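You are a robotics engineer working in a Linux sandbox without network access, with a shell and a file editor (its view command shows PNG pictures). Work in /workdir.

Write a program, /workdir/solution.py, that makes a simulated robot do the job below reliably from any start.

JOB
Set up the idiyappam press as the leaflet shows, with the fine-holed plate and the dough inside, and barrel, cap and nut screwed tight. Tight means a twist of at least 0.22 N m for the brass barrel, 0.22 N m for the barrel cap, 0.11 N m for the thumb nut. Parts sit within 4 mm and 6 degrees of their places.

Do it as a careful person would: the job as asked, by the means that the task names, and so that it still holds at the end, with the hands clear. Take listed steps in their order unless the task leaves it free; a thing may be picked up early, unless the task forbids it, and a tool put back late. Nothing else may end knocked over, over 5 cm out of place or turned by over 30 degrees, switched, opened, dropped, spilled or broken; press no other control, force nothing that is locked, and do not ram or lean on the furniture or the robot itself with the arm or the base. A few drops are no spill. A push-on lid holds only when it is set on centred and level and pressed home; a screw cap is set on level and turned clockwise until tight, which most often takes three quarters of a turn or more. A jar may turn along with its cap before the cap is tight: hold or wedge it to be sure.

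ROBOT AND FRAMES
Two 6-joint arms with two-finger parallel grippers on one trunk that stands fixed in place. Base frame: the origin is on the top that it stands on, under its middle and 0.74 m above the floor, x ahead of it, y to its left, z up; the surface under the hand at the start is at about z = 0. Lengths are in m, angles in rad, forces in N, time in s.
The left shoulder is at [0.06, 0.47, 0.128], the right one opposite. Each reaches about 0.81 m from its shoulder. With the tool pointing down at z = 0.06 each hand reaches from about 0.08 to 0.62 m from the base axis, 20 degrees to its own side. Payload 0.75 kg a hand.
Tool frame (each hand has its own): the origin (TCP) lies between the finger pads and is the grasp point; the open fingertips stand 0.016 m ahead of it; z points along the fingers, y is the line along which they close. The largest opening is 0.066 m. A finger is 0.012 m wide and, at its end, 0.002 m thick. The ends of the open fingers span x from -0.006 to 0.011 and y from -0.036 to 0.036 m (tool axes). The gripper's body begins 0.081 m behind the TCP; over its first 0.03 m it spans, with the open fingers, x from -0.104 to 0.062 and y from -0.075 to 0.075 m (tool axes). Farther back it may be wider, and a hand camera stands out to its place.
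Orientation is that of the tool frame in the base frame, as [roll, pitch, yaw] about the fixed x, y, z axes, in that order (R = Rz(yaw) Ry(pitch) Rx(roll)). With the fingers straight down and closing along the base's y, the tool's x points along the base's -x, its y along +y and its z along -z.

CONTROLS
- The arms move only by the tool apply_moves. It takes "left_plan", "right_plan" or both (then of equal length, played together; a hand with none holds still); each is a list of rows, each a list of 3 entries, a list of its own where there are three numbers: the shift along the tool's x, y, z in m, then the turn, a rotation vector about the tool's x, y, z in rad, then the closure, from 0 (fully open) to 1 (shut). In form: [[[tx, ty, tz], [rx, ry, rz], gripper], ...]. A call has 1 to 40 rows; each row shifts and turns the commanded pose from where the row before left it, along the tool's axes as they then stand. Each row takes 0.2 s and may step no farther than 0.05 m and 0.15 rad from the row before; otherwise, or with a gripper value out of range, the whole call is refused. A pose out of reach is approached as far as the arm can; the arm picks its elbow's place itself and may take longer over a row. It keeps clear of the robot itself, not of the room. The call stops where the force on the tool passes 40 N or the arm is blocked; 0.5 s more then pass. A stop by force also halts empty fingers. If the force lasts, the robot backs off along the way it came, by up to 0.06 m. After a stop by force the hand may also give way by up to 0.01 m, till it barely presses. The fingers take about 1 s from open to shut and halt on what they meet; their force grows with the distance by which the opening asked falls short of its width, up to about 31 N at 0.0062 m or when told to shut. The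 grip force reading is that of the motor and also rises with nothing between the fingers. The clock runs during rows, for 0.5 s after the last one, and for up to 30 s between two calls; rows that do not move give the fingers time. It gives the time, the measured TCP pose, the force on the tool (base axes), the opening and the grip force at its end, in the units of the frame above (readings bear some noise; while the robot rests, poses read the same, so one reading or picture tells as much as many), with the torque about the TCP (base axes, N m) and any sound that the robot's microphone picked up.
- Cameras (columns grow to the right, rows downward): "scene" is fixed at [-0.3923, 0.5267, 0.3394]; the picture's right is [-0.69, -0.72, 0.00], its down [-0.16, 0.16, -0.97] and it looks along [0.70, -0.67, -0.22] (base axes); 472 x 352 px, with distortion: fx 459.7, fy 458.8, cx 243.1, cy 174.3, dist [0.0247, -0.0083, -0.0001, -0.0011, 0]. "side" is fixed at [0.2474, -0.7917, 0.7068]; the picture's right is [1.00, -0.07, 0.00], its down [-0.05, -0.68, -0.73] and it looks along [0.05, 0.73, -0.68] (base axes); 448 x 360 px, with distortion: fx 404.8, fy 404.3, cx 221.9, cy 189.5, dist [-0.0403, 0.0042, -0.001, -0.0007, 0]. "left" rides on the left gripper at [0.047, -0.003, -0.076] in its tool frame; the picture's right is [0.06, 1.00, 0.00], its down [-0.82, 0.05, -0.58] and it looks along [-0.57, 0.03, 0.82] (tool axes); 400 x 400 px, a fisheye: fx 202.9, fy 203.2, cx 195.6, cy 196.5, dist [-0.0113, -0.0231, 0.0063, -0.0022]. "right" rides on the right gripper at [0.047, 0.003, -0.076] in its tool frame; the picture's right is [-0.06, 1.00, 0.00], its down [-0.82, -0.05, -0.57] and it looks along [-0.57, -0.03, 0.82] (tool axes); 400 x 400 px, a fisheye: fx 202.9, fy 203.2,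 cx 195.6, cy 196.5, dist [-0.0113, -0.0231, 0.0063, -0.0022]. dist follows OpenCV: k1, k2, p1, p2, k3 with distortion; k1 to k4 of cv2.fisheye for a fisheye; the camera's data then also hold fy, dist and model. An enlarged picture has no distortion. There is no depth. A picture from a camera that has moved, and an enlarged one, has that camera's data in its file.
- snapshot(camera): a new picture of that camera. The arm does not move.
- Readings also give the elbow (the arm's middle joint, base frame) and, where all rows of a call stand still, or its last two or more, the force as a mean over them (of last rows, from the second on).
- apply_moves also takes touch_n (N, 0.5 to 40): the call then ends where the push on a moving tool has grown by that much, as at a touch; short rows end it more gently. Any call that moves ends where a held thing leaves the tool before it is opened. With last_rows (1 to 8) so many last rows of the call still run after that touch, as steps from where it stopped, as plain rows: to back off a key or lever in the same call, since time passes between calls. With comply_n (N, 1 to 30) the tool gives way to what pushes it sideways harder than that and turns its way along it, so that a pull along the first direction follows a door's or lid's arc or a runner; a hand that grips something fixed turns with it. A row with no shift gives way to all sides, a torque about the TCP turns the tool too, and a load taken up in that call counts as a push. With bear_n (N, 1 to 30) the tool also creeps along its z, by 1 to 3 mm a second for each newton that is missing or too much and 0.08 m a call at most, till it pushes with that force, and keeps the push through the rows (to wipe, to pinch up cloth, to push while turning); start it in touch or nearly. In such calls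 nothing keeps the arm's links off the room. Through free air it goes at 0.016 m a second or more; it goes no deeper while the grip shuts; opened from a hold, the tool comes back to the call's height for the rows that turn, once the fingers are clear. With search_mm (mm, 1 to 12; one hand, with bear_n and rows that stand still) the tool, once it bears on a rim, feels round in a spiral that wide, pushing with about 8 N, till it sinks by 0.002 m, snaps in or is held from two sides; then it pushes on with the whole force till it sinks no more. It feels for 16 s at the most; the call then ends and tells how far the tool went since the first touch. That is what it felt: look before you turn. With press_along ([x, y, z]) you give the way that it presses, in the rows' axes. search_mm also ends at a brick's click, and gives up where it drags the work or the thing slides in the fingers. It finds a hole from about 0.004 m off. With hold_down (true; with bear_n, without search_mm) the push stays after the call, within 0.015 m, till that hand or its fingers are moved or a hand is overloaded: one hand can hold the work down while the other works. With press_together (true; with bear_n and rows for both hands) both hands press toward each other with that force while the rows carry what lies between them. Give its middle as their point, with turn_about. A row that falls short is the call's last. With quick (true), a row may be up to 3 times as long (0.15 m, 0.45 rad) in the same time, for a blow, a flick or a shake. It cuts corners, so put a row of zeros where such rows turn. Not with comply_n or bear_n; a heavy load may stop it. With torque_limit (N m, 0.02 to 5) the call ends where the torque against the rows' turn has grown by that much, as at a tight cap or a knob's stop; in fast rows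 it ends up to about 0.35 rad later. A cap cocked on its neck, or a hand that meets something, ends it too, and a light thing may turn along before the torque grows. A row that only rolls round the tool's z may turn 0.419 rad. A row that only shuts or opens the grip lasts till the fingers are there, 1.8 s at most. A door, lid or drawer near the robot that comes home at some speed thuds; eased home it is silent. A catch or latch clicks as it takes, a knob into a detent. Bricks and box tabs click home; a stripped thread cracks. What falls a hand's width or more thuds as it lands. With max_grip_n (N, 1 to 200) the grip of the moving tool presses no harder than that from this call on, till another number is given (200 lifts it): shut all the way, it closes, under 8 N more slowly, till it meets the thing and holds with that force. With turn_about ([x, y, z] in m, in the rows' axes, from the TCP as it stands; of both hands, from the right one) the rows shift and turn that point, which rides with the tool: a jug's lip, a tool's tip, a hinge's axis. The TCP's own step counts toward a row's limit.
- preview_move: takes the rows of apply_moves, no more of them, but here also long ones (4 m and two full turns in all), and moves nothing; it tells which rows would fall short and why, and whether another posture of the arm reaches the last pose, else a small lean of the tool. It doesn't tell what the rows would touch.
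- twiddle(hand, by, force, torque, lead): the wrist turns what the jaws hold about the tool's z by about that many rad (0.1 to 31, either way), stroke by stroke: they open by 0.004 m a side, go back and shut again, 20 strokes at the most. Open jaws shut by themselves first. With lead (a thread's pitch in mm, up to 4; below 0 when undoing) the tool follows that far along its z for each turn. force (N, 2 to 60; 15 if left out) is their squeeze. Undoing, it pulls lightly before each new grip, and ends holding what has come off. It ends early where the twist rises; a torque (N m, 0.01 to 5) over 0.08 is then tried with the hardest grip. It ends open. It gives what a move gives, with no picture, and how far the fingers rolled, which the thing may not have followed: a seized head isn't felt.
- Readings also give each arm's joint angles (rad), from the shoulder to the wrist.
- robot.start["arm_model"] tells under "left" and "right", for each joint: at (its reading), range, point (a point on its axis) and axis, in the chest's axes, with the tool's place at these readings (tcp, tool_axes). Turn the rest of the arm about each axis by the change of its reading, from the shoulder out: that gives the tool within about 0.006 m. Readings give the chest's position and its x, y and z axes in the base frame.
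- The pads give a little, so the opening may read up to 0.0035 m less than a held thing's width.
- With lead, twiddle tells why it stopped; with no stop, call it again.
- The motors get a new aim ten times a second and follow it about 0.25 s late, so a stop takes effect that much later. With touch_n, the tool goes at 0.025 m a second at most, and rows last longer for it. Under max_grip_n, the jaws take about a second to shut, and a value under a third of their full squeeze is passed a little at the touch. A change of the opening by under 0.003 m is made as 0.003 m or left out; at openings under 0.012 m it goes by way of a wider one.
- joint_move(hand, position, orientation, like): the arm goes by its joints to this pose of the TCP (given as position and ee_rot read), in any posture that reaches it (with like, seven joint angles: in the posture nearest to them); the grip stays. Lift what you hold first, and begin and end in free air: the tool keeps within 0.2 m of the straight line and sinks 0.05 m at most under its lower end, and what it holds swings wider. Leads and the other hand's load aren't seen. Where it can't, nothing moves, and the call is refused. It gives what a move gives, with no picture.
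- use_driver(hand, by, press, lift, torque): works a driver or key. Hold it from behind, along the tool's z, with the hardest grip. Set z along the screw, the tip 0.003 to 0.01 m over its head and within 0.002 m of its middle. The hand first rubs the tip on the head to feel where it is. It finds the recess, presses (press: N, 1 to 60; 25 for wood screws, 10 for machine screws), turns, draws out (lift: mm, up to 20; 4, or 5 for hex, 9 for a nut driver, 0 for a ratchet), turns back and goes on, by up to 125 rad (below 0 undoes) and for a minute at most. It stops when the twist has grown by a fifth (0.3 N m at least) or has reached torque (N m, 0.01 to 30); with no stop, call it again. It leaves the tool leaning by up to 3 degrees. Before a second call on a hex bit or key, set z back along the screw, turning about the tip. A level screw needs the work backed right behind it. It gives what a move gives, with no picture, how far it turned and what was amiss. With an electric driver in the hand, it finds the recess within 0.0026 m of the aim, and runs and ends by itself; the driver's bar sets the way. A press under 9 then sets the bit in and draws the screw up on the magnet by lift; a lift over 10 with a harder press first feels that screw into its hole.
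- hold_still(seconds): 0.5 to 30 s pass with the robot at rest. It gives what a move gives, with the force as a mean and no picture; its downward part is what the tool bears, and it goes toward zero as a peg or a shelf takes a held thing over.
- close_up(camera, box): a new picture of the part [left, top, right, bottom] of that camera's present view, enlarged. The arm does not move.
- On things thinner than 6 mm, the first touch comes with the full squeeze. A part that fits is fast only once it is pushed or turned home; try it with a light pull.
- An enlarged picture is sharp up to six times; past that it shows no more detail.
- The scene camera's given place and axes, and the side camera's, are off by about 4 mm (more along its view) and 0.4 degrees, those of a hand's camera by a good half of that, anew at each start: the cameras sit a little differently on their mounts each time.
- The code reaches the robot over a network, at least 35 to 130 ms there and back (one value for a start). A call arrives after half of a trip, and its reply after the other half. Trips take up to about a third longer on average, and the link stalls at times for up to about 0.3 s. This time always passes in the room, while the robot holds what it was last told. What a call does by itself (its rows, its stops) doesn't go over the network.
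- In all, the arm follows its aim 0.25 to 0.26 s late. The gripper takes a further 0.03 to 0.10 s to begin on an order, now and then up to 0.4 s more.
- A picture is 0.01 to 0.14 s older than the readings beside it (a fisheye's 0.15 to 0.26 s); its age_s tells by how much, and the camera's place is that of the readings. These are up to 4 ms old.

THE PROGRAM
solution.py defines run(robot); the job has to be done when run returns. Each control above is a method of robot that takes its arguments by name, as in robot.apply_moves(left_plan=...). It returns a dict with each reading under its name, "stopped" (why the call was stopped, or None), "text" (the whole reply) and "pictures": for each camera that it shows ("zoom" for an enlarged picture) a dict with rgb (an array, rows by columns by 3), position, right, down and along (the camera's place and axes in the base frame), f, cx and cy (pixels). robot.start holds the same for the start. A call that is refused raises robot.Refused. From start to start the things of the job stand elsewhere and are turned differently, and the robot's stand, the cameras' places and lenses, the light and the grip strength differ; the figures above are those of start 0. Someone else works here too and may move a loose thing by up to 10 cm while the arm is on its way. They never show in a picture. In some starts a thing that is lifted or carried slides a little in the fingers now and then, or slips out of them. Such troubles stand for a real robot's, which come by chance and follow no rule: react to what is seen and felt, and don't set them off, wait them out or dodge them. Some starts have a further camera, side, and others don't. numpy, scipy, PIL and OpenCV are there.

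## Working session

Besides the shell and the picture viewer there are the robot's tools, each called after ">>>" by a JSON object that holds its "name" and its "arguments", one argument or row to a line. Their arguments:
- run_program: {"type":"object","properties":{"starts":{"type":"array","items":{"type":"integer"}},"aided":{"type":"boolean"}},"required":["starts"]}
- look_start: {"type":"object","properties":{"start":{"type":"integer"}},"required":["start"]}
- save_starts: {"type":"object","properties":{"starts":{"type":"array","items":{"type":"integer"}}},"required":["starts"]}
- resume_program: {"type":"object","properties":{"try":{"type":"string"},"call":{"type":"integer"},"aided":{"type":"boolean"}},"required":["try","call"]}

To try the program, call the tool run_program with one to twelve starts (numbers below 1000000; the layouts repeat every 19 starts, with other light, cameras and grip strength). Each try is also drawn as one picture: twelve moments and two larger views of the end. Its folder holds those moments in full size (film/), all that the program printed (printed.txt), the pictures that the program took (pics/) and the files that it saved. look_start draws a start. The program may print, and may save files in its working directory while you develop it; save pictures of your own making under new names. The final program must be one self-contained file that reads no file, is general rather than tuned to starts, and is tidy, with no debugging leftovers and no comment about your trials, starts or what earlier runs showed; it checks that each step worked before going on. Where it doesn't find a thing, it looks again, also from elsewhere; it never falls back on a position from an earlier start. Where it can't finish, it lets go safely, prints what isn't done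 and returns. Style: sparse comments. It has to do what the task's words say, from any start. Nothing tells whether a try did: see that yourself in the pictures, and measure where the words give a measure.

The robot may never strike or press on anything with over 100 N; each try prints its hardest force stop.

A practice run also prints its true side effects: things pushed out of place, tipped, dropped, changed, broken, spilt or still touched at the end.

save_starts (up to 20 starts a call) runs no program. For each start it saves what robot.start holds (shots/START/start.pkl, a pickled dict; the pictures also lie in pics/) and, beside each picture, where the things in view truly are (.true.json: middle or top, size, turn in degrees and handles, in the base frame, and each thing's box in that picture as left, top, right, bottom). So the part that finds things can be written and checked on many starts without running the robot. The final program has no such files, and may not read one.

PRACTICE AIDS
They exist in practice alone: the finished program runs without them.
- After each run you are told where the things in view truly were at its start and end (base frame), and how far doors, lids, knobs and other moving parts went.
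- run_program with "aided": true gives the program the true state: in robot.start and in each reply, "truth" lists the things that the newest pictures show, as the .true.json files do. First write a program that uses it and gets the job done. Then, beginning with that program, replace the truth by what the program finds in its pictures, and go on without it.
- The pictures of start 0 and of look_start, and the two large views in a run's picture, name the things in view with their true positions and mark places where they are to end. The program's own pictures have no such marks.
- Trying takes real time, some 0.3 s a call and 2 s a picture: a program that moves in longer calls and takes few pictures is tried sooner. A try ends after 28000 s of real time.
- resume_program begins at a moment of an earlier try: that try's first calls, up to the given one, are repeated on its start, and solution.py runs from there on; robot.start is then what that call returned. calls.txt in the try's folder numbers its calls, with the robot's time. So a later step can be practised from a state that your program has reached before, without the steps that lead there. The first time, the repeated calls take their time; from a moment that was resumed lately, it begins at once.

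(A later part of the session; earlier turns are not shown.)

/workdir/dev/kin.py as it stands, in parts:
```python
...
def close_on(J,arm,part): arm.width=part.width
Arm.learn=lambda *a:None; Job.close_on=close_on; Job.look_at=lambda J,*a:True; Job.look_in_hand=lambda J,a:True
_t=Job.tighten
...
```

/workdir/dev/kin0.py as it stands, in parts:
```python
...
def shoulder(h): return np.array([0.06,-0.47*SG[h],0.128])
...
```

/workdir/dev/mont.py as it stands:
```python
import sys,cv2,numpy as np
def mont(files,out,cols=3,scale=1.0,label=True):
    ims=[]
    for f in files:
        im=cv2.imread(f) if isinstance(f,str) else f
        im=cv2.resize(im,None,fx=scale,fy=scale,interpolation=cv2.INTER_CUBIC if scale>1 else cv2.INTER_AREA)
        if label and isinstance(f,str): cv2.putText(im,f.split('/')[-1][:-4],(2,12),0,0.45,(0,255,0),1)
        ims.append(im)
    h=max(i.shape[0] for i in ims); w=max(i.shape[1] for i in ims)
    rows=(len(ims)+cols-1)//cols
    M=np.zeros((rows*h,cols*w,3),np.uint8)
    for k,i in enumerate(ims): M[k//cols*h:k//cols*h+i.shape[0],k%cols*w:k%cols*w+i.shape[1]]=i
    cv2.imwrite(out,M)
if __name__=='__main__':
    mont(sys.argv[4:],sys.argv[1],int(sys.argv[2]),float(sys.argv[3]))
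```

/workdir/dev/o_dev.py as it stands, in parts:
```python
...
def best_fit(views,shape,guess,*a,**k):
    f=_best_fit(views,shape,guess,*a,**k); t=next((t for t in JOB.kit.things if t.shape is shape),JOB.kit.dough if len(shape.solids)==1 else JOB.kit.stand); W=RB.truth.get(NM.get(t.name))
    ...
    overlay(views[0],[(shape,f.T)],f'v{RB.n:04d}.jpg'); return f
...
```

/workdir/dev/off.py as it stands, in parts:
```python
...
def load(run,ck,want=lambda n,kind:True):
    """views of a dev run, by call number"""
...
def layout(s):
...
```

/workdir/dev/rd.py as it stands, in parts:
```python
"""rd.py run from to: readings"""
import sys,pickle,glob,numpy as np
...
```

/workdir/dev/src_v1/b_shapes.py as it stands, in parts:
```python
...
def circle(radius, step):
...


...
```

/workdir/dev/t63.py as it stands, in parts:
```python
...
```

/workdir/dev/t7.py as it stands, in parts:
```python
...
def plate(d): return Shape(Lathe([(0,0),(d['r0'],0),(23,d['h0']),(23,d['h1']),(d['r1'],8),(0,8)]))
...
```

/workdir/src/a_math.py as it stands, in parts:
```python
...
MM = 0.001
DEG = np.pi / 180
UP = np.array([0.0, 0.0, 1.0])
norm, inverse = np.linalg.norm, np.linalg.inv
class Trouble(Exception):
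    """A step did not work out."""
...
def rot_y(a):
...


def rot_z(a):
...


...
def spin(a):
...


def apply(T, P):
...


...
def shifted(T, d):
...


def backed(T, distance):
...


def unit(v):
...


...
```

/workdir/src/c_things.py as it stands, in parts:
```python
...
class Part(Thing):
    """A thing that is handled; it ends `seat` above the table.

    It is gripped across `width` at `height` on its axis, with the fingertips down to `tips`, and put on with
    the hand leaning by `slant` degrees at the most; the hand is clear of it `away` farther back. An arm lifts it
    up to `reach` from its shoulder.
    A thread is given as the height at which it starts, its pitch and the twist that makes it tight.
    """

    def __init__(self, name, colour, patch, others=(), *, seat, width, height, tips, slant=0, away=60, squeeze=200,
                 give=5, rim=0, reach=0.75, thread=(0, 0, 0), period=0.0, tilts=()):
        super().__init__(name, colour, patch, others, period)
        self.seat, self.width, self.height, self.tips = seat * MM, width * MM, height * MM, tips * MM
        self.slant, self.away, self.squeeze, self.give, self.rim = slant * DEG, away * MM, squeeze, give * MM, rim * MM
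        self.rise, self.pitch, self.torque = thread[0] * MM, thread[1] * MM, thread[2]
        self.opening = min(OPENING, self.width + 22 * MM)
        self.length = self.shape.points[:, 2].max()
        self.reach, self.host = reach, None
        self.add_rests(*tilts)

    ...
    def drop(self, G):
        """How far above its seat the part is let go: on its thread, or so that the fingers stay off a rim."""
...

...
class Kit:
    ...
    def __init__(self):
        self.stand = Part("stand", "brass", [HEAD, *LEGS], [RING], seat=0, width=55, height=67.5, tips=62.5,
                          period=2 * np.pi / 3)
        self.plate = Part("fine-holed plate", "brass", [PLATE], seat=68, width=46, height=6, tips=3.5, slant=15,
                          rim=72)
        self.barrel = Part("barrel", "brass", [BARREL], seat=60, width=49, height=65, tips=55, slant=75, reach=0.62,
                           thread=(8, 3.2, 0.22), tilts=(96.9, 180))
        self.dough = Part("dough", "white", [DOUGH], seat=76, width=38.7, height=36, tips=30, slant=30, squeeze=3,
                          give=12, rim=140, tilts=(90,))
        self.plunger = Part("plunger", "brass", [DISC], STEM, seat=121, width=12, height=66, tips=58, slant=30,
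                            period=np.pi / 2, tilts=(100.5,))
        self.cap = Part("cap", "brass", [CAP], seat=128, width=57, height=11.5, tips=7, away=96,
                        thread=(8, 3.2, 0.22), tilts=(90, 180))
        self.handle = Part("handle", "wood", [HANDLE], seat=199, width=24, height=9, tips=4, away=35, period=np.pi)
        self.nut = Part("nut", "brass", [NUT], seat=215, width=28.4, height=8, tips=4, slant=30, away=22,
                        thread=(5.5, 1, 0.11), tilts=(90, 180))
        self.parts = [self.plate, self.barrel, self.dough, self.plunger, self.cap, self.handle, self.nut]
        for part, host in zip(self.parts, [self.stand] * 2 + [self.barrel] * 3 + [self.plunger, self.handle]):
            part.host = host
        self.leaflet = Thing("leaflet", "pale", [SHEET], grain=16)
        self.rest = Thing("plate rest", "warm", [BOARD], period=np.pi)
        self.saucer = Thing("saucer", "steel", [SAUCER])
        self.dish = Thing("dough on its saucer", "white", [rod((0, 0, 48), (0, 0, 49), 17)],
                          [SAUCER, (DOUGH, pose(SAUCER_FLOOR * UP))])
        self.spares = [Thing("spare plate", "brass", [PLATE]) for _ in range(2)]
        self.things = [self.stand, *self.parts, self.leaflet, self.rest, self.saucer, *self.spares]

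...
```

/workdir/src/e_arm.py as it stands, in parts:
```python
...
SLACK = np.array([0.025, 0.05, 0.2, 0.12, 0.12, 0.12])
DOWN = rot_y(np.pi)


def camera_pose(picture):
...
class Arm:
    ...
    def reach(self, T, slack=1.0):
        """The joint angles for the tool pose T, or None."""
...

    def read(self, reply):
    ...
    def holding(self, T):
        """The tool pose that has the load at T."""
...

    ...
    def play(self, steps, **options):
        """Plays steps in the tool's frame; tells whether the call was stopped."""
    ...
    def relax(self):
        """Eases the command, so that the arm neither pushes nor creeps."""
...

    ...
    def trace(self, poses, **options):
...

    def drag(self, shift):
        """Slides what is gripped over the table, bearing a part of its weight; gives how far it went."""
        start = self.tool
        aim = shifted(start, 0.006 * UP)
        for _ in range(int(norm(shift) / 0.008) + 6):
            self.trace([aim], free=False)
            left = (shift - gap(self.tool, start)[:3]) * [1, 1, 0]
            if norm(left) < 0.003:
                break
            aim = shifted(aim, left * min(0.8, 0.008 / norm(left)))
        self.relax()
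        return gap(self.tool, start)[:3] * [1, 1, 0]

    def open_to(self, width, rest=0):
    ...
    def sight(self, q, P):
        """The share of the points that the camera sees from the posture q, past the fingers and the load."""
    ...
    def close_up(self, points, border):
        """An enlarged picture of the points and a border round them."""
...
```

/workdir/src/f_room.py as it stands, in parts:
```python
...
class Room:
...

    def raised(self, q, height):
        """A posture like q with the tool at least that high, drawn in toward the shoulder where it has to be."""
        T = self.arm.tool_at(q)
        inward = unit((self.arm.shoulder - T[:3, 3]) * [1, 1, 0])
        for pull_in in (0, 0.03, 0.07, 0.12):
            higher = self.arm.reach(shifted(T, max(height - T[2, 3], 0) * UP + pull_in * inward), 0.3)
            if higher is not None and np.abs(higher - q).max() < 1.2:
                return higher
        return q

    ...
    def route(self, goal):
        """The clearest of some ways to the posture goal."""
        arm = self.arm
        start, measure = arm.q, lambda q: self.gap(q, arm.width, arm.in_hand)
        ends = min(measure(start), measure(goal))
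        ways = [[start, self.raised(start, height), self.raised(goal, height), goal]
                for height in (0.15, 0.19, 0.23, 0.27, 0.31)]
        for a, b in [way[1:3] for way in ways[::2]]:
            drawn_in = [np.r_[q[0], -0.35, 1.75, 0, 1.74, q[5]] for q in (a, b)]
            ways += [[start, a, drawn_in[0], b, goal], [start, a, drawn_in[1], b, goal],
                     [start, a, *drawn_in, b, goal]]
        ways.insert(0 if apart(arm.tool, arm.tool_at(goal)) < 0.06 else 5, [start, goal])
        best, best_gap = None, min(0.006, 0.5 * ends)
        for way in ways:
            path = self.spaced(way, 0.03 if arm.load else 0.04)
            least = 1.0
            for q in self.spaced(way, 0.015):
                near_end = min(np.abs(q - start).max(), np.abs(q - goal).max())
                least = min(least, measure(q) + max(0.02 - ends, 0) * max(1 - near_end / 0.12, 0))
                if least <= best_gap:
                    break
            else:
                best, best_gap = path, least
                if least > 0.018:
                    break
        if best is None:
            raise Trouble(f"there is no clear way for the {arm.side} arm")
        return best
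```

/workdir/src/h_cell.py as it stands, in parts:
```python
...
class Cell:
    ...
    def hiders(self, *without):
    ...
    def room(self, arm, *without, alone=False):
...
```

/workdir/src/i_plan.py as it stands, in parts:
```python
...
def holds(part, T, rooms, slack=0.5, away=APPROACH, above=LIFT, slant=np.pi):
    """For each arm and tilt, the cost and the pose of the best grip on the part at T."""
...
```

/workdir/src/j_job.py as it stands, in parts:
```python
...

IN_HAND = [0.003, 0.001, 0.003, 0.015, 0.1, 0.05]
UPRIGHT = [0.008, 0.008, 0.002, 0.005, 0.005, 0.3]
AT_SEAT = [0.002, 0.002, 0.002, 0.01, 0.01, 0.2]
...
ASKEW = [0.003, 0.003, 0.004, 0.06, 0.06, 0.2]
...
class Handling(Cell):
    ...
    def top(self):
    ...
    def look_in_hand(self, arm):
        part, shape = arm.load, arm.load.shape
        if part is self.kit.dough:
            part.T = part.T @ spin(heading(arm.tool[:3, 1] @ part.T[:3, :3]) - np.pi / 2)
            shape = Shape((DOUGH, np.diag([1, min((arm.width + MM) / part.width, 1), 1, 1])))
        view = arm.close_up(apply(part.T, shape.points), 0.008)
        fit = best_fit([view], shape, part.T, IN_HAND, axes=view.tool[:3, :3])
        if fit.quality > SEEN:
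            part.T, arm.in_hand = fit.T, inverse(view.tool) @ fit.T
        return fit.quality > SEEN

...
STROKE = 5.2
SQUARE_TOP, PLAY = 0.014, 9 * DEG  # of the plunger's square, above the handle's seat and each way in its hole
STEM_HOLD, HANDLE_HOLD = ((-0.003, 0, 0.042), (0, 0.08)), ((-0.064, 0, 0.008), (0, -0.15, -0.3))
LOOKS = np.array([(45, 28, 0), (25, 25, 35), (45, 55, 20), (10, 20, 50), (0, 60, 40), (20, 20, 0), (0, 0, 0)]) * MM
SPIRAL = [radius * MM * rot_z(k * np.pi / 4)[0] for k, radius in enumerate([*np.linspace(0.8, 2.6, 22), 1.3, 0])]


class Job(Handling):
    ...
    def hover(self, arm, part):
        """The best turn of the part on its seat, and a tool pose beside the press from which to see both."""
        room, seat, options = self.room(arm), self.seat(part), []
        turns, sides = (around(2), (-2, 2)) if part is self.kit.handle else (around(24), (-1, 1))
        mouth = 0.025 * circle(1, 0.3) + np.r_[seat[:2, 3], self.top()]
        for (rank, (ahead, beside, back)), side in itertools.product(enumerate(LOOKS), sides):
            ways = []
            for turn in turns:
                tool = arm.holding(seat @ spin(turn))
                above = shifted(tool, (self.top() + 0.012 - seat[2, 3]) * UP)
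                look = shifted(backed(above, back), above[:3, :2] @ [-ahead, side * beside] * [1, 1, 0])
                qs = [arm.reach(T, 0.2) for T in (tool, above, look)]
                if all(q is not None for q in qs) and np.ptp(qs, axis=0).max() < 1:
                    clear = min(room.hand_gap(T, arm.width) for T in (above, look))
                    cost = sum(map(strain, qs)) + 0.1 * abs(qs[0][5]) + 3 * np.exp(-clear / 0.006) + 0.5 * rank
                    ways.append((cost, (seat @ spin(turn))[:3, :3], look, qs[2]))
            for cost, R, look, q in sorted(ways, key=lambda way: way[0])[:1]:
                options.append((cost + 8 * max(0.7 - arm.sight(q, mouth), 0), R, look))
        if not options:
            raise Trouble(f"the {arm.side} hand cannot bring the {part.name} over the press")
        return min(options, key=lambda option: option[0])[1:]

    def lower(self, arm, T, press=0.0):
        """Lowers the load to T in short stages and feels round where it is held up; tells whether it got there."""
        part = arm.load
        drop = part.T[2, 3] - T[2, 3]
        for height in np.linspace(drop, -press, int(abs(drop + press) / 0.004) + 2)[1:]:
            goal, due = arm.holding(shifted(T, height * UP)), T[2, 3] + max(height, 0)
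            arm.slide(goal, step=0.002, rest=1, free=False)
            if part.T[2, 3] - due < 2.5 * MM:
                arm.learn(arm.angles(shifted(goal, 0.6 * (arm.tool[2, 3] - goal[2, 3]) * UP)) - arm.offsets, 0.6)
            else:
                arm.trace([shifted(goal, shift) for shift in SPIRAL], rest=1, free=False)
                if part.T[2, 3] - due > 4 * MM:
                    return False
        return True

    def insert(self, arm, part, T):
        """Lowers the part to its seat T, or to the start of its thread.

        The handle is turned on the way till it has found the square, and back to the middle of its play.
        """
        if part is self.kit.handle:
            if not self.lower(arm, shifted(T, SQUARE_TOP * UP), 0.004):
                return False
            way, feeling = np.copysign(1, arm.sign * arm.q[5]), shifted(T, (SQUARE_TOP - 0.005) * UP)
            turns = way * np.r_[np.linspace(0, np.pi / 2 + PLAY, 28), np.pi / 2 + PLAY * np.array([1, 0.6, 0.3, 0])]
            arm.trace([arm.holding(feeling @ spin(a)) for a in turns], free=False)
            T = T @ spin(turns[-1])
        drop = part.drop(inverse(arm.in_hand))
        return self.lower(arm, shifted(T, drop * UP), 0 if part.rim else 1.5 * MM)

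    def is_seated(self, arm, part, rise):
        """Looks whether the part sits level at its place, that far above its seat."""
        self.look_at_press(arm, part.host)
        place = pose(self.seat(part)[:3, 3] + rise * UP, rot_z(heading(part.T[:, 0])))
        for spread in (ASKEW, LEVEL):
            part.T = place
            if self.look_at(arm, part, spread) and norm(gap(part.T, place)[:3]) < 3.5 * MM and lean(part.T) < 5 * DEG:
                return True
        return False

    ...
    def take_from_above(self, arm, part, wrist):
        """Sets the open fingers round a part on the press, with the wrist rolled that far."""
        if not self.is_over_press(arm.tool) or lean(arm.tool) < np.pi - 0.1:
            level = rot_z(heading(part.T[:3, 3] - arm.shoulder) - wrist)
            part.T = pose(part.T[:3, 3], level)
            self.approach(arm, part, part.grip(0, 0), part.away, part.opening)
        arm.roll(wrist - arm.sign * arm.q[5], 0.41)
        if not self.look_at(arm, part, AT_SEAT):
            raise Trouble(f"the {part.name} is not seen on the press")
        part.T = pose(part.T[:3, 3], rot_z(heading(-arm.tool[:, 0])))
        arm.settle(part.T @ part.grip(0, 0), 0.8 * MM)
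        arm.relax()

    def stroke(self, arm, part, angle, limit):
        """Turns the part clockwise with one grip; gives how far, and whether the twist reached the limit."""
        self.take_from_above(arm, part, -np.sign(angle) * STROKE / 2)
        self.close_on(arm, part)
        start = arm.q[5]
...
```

```bash
cd /workdir && cat > dev/t64.py <<'EOF'
exec(open('/workdir/dev/off.py').read())
J=layout(12); K=J.kit; part=K.barrel
J.fitted=[K.plate]; K.plate.T=J.seat(K.plate)
rooms=[J.room(a,part,alone=True) for a in J.arms]
T=shifted(J.seat(part),0.011*UP)
goals=holds(part,T,rooms,0.3,part.away,J.top()+0.012-T[2,3],part.slant)
print([(a.side,round(t/DEG),round(c,1)) for (a,t),(c,G) in goals.items()])
for (arm,t),(c,G) in goals.items():
    if round(t/DEG) not in (45,60,75,-45,-60,-75): continue
    arm.load,arm.in_hand,arm.width=part,inverse(G),0.048
    seat=J.seat(part); mouth=0.025*circle(1,0.3)+np.r_[seat[:2,3],J.top()]
    above=shifted(seat@G,(J.top()+0.012-seat[2,3])*UP)
    print(arm.side,round(t/DEG),above[:3,0],above[:3,2])
    for up in (0,20,40):
      print(' up',up)
      for fw in (-60,-30,0,30,60,90):
        row=[]
        for beside in (0,30,45,60,80):
            look=shifted(above,(unit(above[:3,2]*[1,1,0])*fw+above[:3,1]*beside+up*UP)*MM); q=arm.reach(look,0)
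            row.append(-1 if q is None else arm.sight(q,mouth))
        print('   fw',fw,np.array(row))
EOF
python3 dev/t64.py | head -60; python3 dev/mont.py /tmp/m.png 3 0.6 runs/048_start50/v0098.jpg runs/048_start50/v0140.jpg $(ls runs/048_start38/v009[6-9].jpg | tail -1)
```

```text
[('left', 30, np.float64(1.4)), ('left', -30, np.float64(1.5)), ('left', 40, np.float64(1.7)), ('left', 45, np.float64(1.9)), ('left', -45, np.float64(1.9)), ('left', 60, np.float64(2.6)), ('left', 15, np.float64(2.6)), ('left', -60, np.float64(2.6)), ('right', 0, np.float64(0.1)), ('right', -15, np.float64(0.4)), ('right', 15, np.float64(0.4)), ('right', 30, np.float64(0.8)), ('right', -30, np.float64(0.8)), ('right', 40, np.float64(1.2)), ('right', 45, np.float64(1.4)), ('right', -45, np.float64(1.4)), ('right', 60, np.float64(2.2)), ('right', -60, np.float64(2.2))]
left 45 [-0.18 -0.68  0.71] [-0.18 -0.68 -0.71]
 up 0
   fw -60 [0.   0.   0.35 0.6  0.8 ]
   fw -30 [0.35 0.25 0.15 0.3  0.5 ]
   fw 0 [0.55 0.3  0.25 0.   0.15]
   fw 30 [0.7  0.3  0.25 0.2  0.  ]
   fw 60 [1.  0.7 0.5 0.3 0. ]
   fw 90 [1.   0.9  0.65 0.45 0.1 ]
 up 20
   fw -60 [0.15 0.   0.15 0.4  0.6 ]
   fw -30 [0.45 0.3  0.2  0.15 0.35]
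   fw 0 [0.55 0.35 0.25 0.05 0.  ]
   fw 30 [0.7  0.35 0.3  0.3  0.  ]
   fw 60 [1.  0.8 0.6 0.4 0. ]
   fw 90 [1.  1.  0.7 0.5 0.2]
 up 40
   fw -60 [0.25 0.15 0.   0.25 0.45]
   fw -30 [0.6  0.35 0.2  0.05 0.25]
   fw 0 [0.5  0.45 0.25 0.1  0.  ]
   fw 30 [0.6  0.45 0.35 0.4  0.  ]
   fw 60 [1.   1.   0.65 0.45 0.15]
   fw 90 [1.   1.   0.8  0.55 0.3 ]
left -45 [ 0.18  0.68 -0.71] [-0.18 -0.68 -0.71]
 up 0
   fw -60 [0.   0.25 0.45 0.7  1.  ]
   fw -30 [0.   0.35 0.55 0.75 1.  ]
   fw 0 [0.25 0.55 0.7  1.   1.  ]
   fw 30 [0.6  0.65 0.8  0.7  0.6 ]
   fw 60 [ 0.45  0.4   0.35  0.3  -1.  ]
   fw 90 [ 0.  0. -1. -1. -1.]
 up 20
   fw -60 [0.   0.15 0.4  0.6  0.95]
   fw -30 [0.   0.4  0.55 0.75 1.  ]
   fw 0 [0.55 0.65 0.75 1.   1.  ]
   fw 30 [0.65 0.7  0.65 0.6  0.5 ]
   fw 60 [ 0.3   0.25  0.25 -1.   -1.  ]
   fw 90 [ 0. -1. -1. -1. -1.]
 up 40
   fw -60 [0.   0.15 0.35 0.55 0.95]
   fw -30 [0.3  0.5  0.65 0.8  1.  ]
   fw 0 [0.7 0.8 1.  1.  1. ]
   fw 30 [ 0.6   0.55  0.55  0.5  -1.  ]
   fw 60 [ 0.1  0.1  0.1 -1.  -1. ]
   fw 90 [ 0. -1. -1. -1. -1.]
left 60 [-0.13 -0.48  0.87] [-0.22 -0.84 -0.5 ]
 up 0
   fw -60 [0.   0.   0.15 0.3  0.5 ]
   fw -30 [0.  0.  0.  0.2 0.3]
   fw 0 [0.   0.1  0.1  0.05 0.  ]
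   fw 30 [0.65 0.4  0.35 0.2  0.  ]
   fw 60 [1.  0.7 0.5 0.3 0. ]
   fw 90 [0.5  0.4  0.25 0.2  0.  ]
 up 20
   fw -60 [0.   0.   0.05 0.2  0.4 ]
   fw -30 [0. 0. 0. 0. 0.]
   fw 0 [0.   0.15 0.1  0.1  0.  ]
   fw 30 [0.65 0.45 0.4  0.3  0.  ]
   fw 60 [1.  0.8 0.6 0.4 0. ]
   fw 90 [0.6  0.6  0.35 0.3  0.15]
```

View /tmp/m.png

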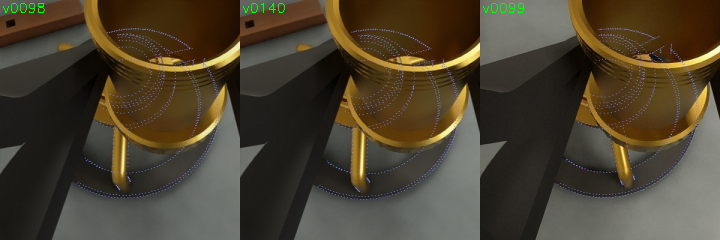

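```bash
cd /workdir && python3 - <<'EOF'
import re
def sub(f,a,b):
    s=open(f).read(); assert s.count(a)==1,(f,a,s.count(a)); open(f,'w').write(s.replace(a,b))
J='src/j_job.py'
sub(J,'''        arm.relax()
        arm.open_to(part.opening)
        return turned, tight
''','''        arm.relax()
        arm.open_to(part.opening)
        if stopped and not tight:
            raise Trouble(f"the {arm.side} hand was stopped while turning the {part.name}")
        return turned, tight
''')
s=open(J).read()
a=s.index('    def insert(self'); b=s.index('    def is_seated(')
s=s[:a]+'''    def find_square(self, arm, T):
        """Turns the handle till it has dropped over the plunger's square, and back to the middle of its play."""
        way = np.copysign(1, arm.sign * arm.q[5])
        for height, forth, back in FEELING:
            turns = way * DEG * np.r_[np.arange(0, forth, 4), np.linspace(forth, forth - back, 4)]
            arm.trace([arm.holding(shifted(T, height * UP) @ spin(a)) for a in turns], free=False)
            T = T @ spin(turns[-1])
        return T

    def is_on_stem(self, arm):
        """Looks how high the nut is over the handle: the readings don't show a nut that stands on the stem's tip."""
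        nut, handle = self.kit.nut, self.kit.handle
        self.look_in_hand(arm)
        view = arm.close_up(apply(handle.T, handle.shape.points), 0.012)
        fit = best_fit([view], handle.shape, handle.T, ASKEW, self.hiders(handle))
        return apply(inverse(fit.T), nut.T[:3, 3])[2] - handle.length < nut.rise + 3 * MM

    def insert(self, arm, part, T):
        """Lowers the part to its seat T, or to the start of its thread; tells whether it got there."""
        if part is self.kit.handle:
            if not self.lower(arm, shifted(T, SQUARE_TOP * UP), 0.004):
                return False
            T = self.find_square(arm, T)
        T = shifted(T, part.drop(inverse(arm.in_hand)) * UP)
        if part is not self.kit.nut:
            return self.lower(arm, T, 0 if part.rim else 1.5 * MM)
        if self.lower(arm, T) and self.is_on_stem(arm):
            return True
        arm.feel_round(arm.holding(T))
        return self.is_on_stem(arm)

'''+s[b:]
open(J,'w').write(s)
sub(J,'''SQUARE_TOP, PLAY = 0.014, 9 * DEG  # of the plunger's square, above the handle's seat and each way in its hole
''','''SQUARE_TOP = 0.014  # above the handle's seat
FEELING = ((0.0065, 95, 15), (0.0015, 19, 9))  # the handle's height, and its turn forth and back in degrees
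''')
sub(J,'''LOOKS = np.array([(45, 28, 0), (25, 25, 35), (45, 55, 20), (10, 20, 50), (0, 60, 40), (20, 20, 0), (0, 0, 0)]) * MM
SPIRAL = [radius * MM * rot_z(k * np.pi / 4)[0] for k, radius in enumerate([*np.linspace(0.8, 2.6, 22), 1.3, 0])]
''','''LOOKS = np.array([(45, 28, 0), (25, 25, 35), (45, 55, 20), (-60, 0, 0), (10, 20, 50), (0, 60, 40), (20, 20, 0),
                  (0, 0, 0)]) * MM
''')
sub(J,"arm.trace([shifted(goal, shift) for shift in SPIRAL], rest=1, free=False)","arm.feel_round(goal)")
sub(J,"look = shifted(backed(above, back), above[:3, :2] @ [-ahead, side * beside] * [1, 1, 0])",
      "look = shifted(backed(above, back), [-ahead, side * beside] @ unit(above[:3, :2].T * [1, 1, 0]))")
sub(J,"IN_HAND = [0.003, 0.001, 0.003, 0.015, 0.1, 0.05]\n","")
sub(J,"fit = best_fit([view], shape, part.T, IN_HAND, axes=view.tool[:3, :3])",
      "fit = best_fit([view], shape, part.T, [0.003, 0.001, 0.003, 0.015, part.sway, 0.05], axes=view.tool[:3, :3])")
E='src/e_arm.py'
sub(E,"DOWN = rot_y(np.pi)\n","DOWN = rot_y(np.pi)\nSPIRAL = [radius * MM * rot_z(k * np.pi / 4)[0] for k, radius in enumerate([*np.linspace(0.8, 2.6, 22), 1.3, 0])]\n")
sub(E,'''    def drag(self, shift):''','''    def feel_round(self, T):
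        self.trace([shifted(T, shift) for shift in SPIRAL], rest=1, free=False)

    def drag(self, shift):''')
C='src/c_things.py'
sub(C,'''An arm lifts it
    up to `reach` from its shoulder.
''','''An arm lifts it
    up to `reach` from its shoulder, and it may swing by about `sway` between the pads.
''')
sub(C,"give=5, rim=0, reach=0.75, thread","give=5, rim=0, reach=0.75, sway=0.1, thread")
sub(C,"self.reach, self.host = reach, None","self.reach, self.sway, self.host = reach, sway, None")
sub(C,'''                        thread=(5.5, 1, 0.11)''','''                        sway=0.025, thread=(5.5, 1, 0.11)''')
F='src/f_room.py'
sub(F,"def raised(self, q, height):","def raised(self, q, height, aside=0):")
sub(F,"* UP + pull_in * inward), 0.3)","* UP + pull_in * inward + aside), 0.3)")
sub(F,'''        ways.insert(0 if''','''        a, b = ways[3][1:3]
        for aside in 0.1 * circle(1, 1):
            ways += [[start, self.raised(start, 0.27, aside), b, goal], [start, a, self.raised(goal, 0.27, aside), goal]]
        ways.insert(0 if''')
EOF
sed -i 's/^Arm.learn=/Job.is_on_stem=lambda J,a:True; Arm.learn=/' dev/kin.py
python3 dev/t63.py | head -3; (OMP_NUM_THREADS=1 python3 dev/kin.py 0 1 2 3 4 5 6 7 8 > /tmp/k1.txt & OMP_NUM_THREADS=1 python3 dev/kin.py 9 10 11 12 13 14 16 17 18 > /tmp/k2.txt; wait); cat /tmp/k1.txt /tmp/k2.txt | sed 's/\[[^]]*\]//g' | cut -c1-260
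```

```text
[0.57 0.41 1.61 0.28 1.15 1.44] [ 0.41 -0.18  0.06] nut
[ 0.29 -0.18  0.26] [ 0.73 -0.09  1.62  0.32  1.47  1.98] 0.034923038073546006 0.020817232483138257
15
0 moved 0 t510 n217 cpu10 fine: l15 v0.9 barr: l60 v1.0 doug: l30 v0.8 plun: r0 v1.0 cap: r0 v1.0 hand: r0 v1.0 nut: r0 v1.0  turn-90  turn9 handle -0
1 moved 0 t561 n238 cpu33 fine: l0 v1.0 barr: l60 v1.0 doug: l0 v1.0 plun: l0 v1.0 cap: r0>(0.22,-0.04,0) l0 v1.0 hand: r0>(0.37,0.00,0) l0 v1.0 nut: r30 v1.0  turn-80  turn3 handle -0
2 moved 0 t512 n217 cpu11 fine: l15 v0.9 barr: r60 v1.0 doug: l30 v0.8 plun: r0 v1.0 cap: r0 v1.0 hand: r0 v1.0 nut: r0 v1.0  turn-90  turn-3 handle -0
3 moved 16 t574 n247 cpu30 fine: l0 v1.0 barr: r45 v1.0 doug: l0 v1.0 plun: r30 v1.0 cap: r0>(0.34,0.00,0) l0 v1.0 hand: r0>(0.32,0.03,0) l0 v1.0 nut: r15 v1.0  turn-80  turn20 handle -0
4 moved 0 t544 n237 cpu36 fine: l0 v1.0 barr: l15 v0.8 doug: l0 v1.0 plun: r15 v1.0 cap: r15>(0.39,0.04,0) l0 v1.0 hand: r0>(0.37,0.00,0) l0 v0.8 nut: r30 v1.0  turn-90  turn-11 handle 0
5 moved 0 t542 n236 cpu36 fine: l0 v1.0 barr: l105>(0.22,0.14,97) l60 v1.0 doug: l15 v1.0 plun: r15 v1.0 cap: r15>(0.31,-0.02,0) l0 v1.0 hand: r0 v1.0 nut: r15 v1.0  turn-80  turn6 handle 0
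6 moved 0 t524 n217 cpu15 fine: l15 v1.0 barr: l60 v1.0 doug: l30 v0.8 plun: r0 v1.0 cap: r0 v1.0 hand: r0 v1.0 nut: r0 v1.0  turn90  turn-27 handle 0
7 moved 21 t554 n236 cpu28 fine: l15 v1.0 barr: l60 v1.0 doug: l15 v1.0 plun: r0 v1.0 cap: r15>(0.31,-0.15,0) r0 v1.0 hand: r0 v1.0 nut: r15 v1.0  turn80  turn-23 handle 0
8 moved 28 t583 n254 cpu42 fine: l0 v1.0 barr: l105>(0.27,0.17,97) l60 v1.0 doug: l0 v1.0 plun: r15 v1.0 cap: l15>(0.36,0.12,0) l0 v1.0 hand: r30>(0.43,0.04,0) l0 v0.8 nut: r15 v0.6  turn-90  turn-18 handle 0
9 moved 21 t574 n248 cpu31 fine: l0 v1.0 barr: r60 v1.0 doug: l0 v1.0 plun: r15 v1.0 cap: r0>(0.30,-0.03,0) l0 v1.0 hand: r0>(0.30,0.00,0) l0 v1.0 nut: r15 v1.0  turn-80  turn16 handle 0
10 moved 0 t562 n231 cpu32 fine: l15 v1.0 barr: l120>(0.17,0.30,97) l60 v0.7 doug: l30 v0.8 plun: r30 v0.9 cap: r30>(0.17,-0.24,0) r0 v1.0 hand: r0 v1.0 nut: r0 v1.0  turn80  turn8 handle 0
11 moved 0 t572 n245 cpu34 fine: l0 v1.0 barr: l105>(0.22,0.18,97) l60 v1.0 doug: l0 v1.0 plun: r15 v1.0 cap: r15>(0.35,0.04,0) l0 v1.0 hand: r0>(0.34,0.00,0) l0 v1.0 nut: r15 v1.0  turn-80  turn17 handle 0
12 moved 0 t527 n220 cpu14 fine: l15 v0.9 barr: l60 v1.0 doug: l30 v0.8 plun: r0 v1.0 cap: r0 v1.0 hand: r0 v1.0 nut: r15 v1.0  turn90  turn-21 handle 0
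13 moved 0 t519 n217 cpu15 fine: l0 v1.0 barr: l60 v0.7 doug: l15 v1.0 plun: r0 v1.0 cap: r0 v1.0 hand: r0 v0.8 nut: r0 v1.0  turn90  turn14 handle 0
14 moved 31 t570 n246 cpu47 fine: l0 v1.0 barr: l60 v0.7 doug: l0 v1.0 plun: r15 v1.0 cap: r30>(0.41,0.07,0) l0 v1.0 hand: r15>(0.41,0.03,0) l0 v0.8 nut: r30 v1.0  turn-80  turn16 handle 0
16 moved 16 t559 n232 cpu21 fine: l15 v1.0 barr: l60 v1.0 doug: l15 v0.7 plun: r0 v1.0 cap: r0 v1.0 hand: r30>(0.23,-0.17,0) r0 v1.0 nut: r0 v1.0  turn-90  turn7 handle 0
17 moved 0 t578 n238 cpu34 fine: l0 v1.0 barr: l60 v1.0 doug: l0 v1.0 plun: r30 v0.8 cap: r0>(0.26,-0.06,0) l0 v1.0 hand: r0>(0.27,-0.05,0) l0 v1.0 nut: r30 v1.0  turn-80  turn24 handle 0
18 moved 75 t566 n240 cpu24 fine: l15 v1.0 barr: l105>(0.25,0.09,97) r60 v1.0 doug: l30 v1.0 plun: r15 v1.0 cap: r0 v1.0 hand: r0 v1.0 nut: r0 v1.0  turn-90  turn15 handle 0
```

```bash
cd /workdir && python3 dev/lg.py 048_start44 68 130 | cut -c1-300; grep -a -- '-> take_stock' runs/048_start44/log.txt | cut -c1-400 | head -2;  grep -a -- '-> take_stock' runs/048_start45/log.txt | cut -c1-400; python3 dev/rd.py 048_start45 544 590 'thumb nut' | tail -3 | cut -c1-300
```

```text
# 048_start44
69 140 fit fine-ho q0.71 d [-0.3 0.3 -0.2 -0.1 1. -0.1] at [301.4 145.4 60. ] L1.0 err [3.5 0.4 0. ]
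69 140 put_on left fine-ho
70 143 !! stopped in row 9 (left hand): the held thing left the tool; the commanded pose is now the measured one
70 143 x the left arm was stopped on its way
70 143 x the left arm was stopped on its way
70 143 == recover: ck_70
70 143 recover fine-ho
70 143 free_hands
77 151 take_stock
95 188 find_press (.,.,.,.)
95 188 -> find_press True
98 207 fit fine-ho q0.72 d [0.2 0.4 -0.1 0.1 -0.1 -0. ] at [302.7 225.1 21.9] L0.1 err [47.7 193.1 10.9]
98 207 hole_count . [303 225 22]L0
98 207 -> hole_count 0
121 276 find_press (.,.,.,.)
121 276 -> find_press True
124 299 fit fine-ho q0.72 d [0.3 0.2 -0.3 0.2 -0. 0. ] at [302.8 225. 21.7] L0.2 err [47.8 193. 10.7]
124 299 hole_count . [303 225 22]L0
124 299 -> hole_count 0
126 302 fit spare p q0.27 d [-1.5 1.1 3.1 -0.1 -0. 0. ] at [259.7 31.8 3.1] L0.1
126 302 hole_count . [260 32 3]L0
126 302 -> hole_count 65
126 302 -> take_stock stand [5 0 1] fine-ho [5 0 -8] barrel [3 -1 0] dough [4 -1 0] plunger [5 1 0] cap [6 1 0] handle [5 1 0] nut [7 1 -1] leaflet [7 0 -1] plate r [3 -2 -5] saucer [4 -1 -1
126 302 == mount fine-holed plate: ck_126
126 302 mount fine-ho
126 302 place_stand
126 302 hop fine-ho right tilt 0 None
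126 302 pick right fine-ho [3 1 20]L180
130 314 fit fine-ho q0.48 d [0.8 0.2 4.1 0. 0. 0. ] at [260.5 32. 7.2] L0.0 err [5.5 -0. -3.8]
130 314 x the fine-holed plate is not where it was
130 314 x the fine-holed plate is not where it was
130 314 == recover: ck_130
130 314 recover fine-ho
130 314 free_hands
  59  127   -> take_stock  stand [5 0 1] fine-ho [3 1 0] barrel [4 0 0] dough [5 1 0] plunger [5 1 0] cap [6 1 0] handle [ 5 -1  0] nut [ 6  0 -1] leaflet [ 7  0 -1] plate r [ 3  1 -5] saucer [ 5  1 -1] spare p [303  65  26] spare p [303 224  26]
 126  302   -> take_stock  stand [5 0 1] fine-ho [ 5  0 -8] barrel [ 3 -1  0] dough [ 4 -1  0] plunger [5 1 0] cap [6 1 0] handle [5 1 0] nut [ 7  1 -1] leaflet [ 7  0 -1] plate r [ 3 -2 -5] saucer [ 4 -1 -1] spare p [303 225  26] spare p NONE
  59  122   -> take_stock  stand [ 4 -1  1] fine-ho [ 4 -1 -1] barrel [ 4 -1  0] dough [ 5 -1  0] plunger [ 1 -1  0] cap [ 2 -1  0] handle [-1 -2  0] nut [ 4 -2 -1] leaflet [ 1 -4 -1] plate r [ 4 -2 -5] saucer [ 5 -1 -1] spare p [322 147  26] spare p [324 308  26]
 507  772   -> take_stock  stand [ 2 -1  0] fine-ho [ 2 -1  0] barrel [ 2 -1  0] dough [ 2  0 -2] plunger [ 3 -1  1] cap [ 2 -1  1] handle [ 3 -1  0] nut [ 5  0 -1] leaflet [ 1 -4 -1] plate r [ 4 -2 -5] saucer [ 5 -1 -1] spare p [322 147  26] spare p [324 307  26]
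 587  950   -> take_stock  stand [ 2 -1  1] fine-ho [ 2 -2  0] barrel [ 2 -2  0] dough [ 2 -1 -1] plunger [ 2 -1  1] cap [ 2 -2  1] handle [ 3 -1  0] nut NONE leaflet [ 1 -4 -1] plate r [ 5 -2 -5] saucer [ 5 -1 -1] spare p [322 147  26] spare p [324 307  26]
 635 1079   -> take_stock  stand [ 2 -1  1] fine-ho [ 2 -2  0] barrel [ 2 -2  0] dough [ 2 -1 -1] plunger [ 2 -1  1] cap [ 2 -2  1] handle [ 3 -1  1] nut NONE leaflet [ 1 -4 -1] plate r [ 5 -3 -5] saucer [ 5 -1 -1] spare p [322 147  26] spare p [324 307  26]
 683 1209   -> take_stock  stand [ 1 -2  1] fine-ho [ 1 -2  0] barrel [ 1 -2  0] dough [ 2 -1 -1] plunger [ 1 -2  1] cap [ 2 -2  1] handle [ 3 -2  1] nut NONE leaflet [ 1 -4 -1] plate r [ 5 -2 -5] saucer [ 5 -1 -1] spare p [322 147  26] spare p [324 307  26]
586 apply r 21 sum [-93.1 -19.7   8.5] pos [ 260.1 -546.2  251.3] F [4.5, -0.8, 2.1] M [-0.01, 0.12, 0.03] w 0.0661 g 0.0 None ([0.178, 0.002, 0.025], -35.0, 90)
588 apply r 20 sum [ 353.2 -304.1   38.2] pos [ 210.8 -135.8  284.2] F [-2.4, -3.7, -2.7] M [-0.14, 0.04, 0.01] w 0.0661 g 0.0 None ([0.178, 0.002, 0.025], -35.0, 90)
590 apply r 3 sum [ 3.3 -0.7 15.6] pos [ 207.6 -125.1  276.3] F [-0.5, 0.0, 3.1] M [-0.09, 0.03, 0.06] w 0.0661 g 0.1 None ([0.178, 0.002, 0.025], -35.0, 90)
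```

```bash
cd /workdir && python3 - <<'EOF'
import pickle
for run in ('048_start44',):
    T={}
    L=pickle.load(open(f'runs/{run}/log.pkl','rb'))
    for i,(n,k,r) in enumerate(L):
        for t in r.get('truth') or []:
            if 'plate' in t['name'] or 'stand' in t['name']:
                key=(t['name'],tuple(t['centre']),t['tilt'])
                if T.get(t['name'])!=key: print(r['call'],key,t['yaw'])
                T[t['name']]=key
EOF
```

```text
0 ('press stand', (0.223, -0.086, 0.036), 0) 87.0
0 ('fine-holed plate', (0.299, 0.144, 0.026), 0) -90.0
0 ('slotted plate', (0.298, 0.064, 0.026), 0) -60.0
0 ('plate rest', (0.299, 0.144, 0.011), 0) -90.0
0 ('star plate', (0.299, 0.224, 0.026), 0) -90.0
67 ('fine-holed plate', (0.299, 0.145, 0.026), 0) -90.0
68 ('fine-holed plate', (0.298, 0.145, 0.064), 0) -90.0
70 ('fine-holed plate', (0.255, 0.032, 0.015), 31) -73.0
70 ('slotted plate', (0.289, 0.045, 0.024), 26) -68.0
70 ('plate rest', (0.299, 0.145, 0.011), 0) -90.0
70 ('star plate', (0.299, 0.225, 0.026), 0) -90.0
```

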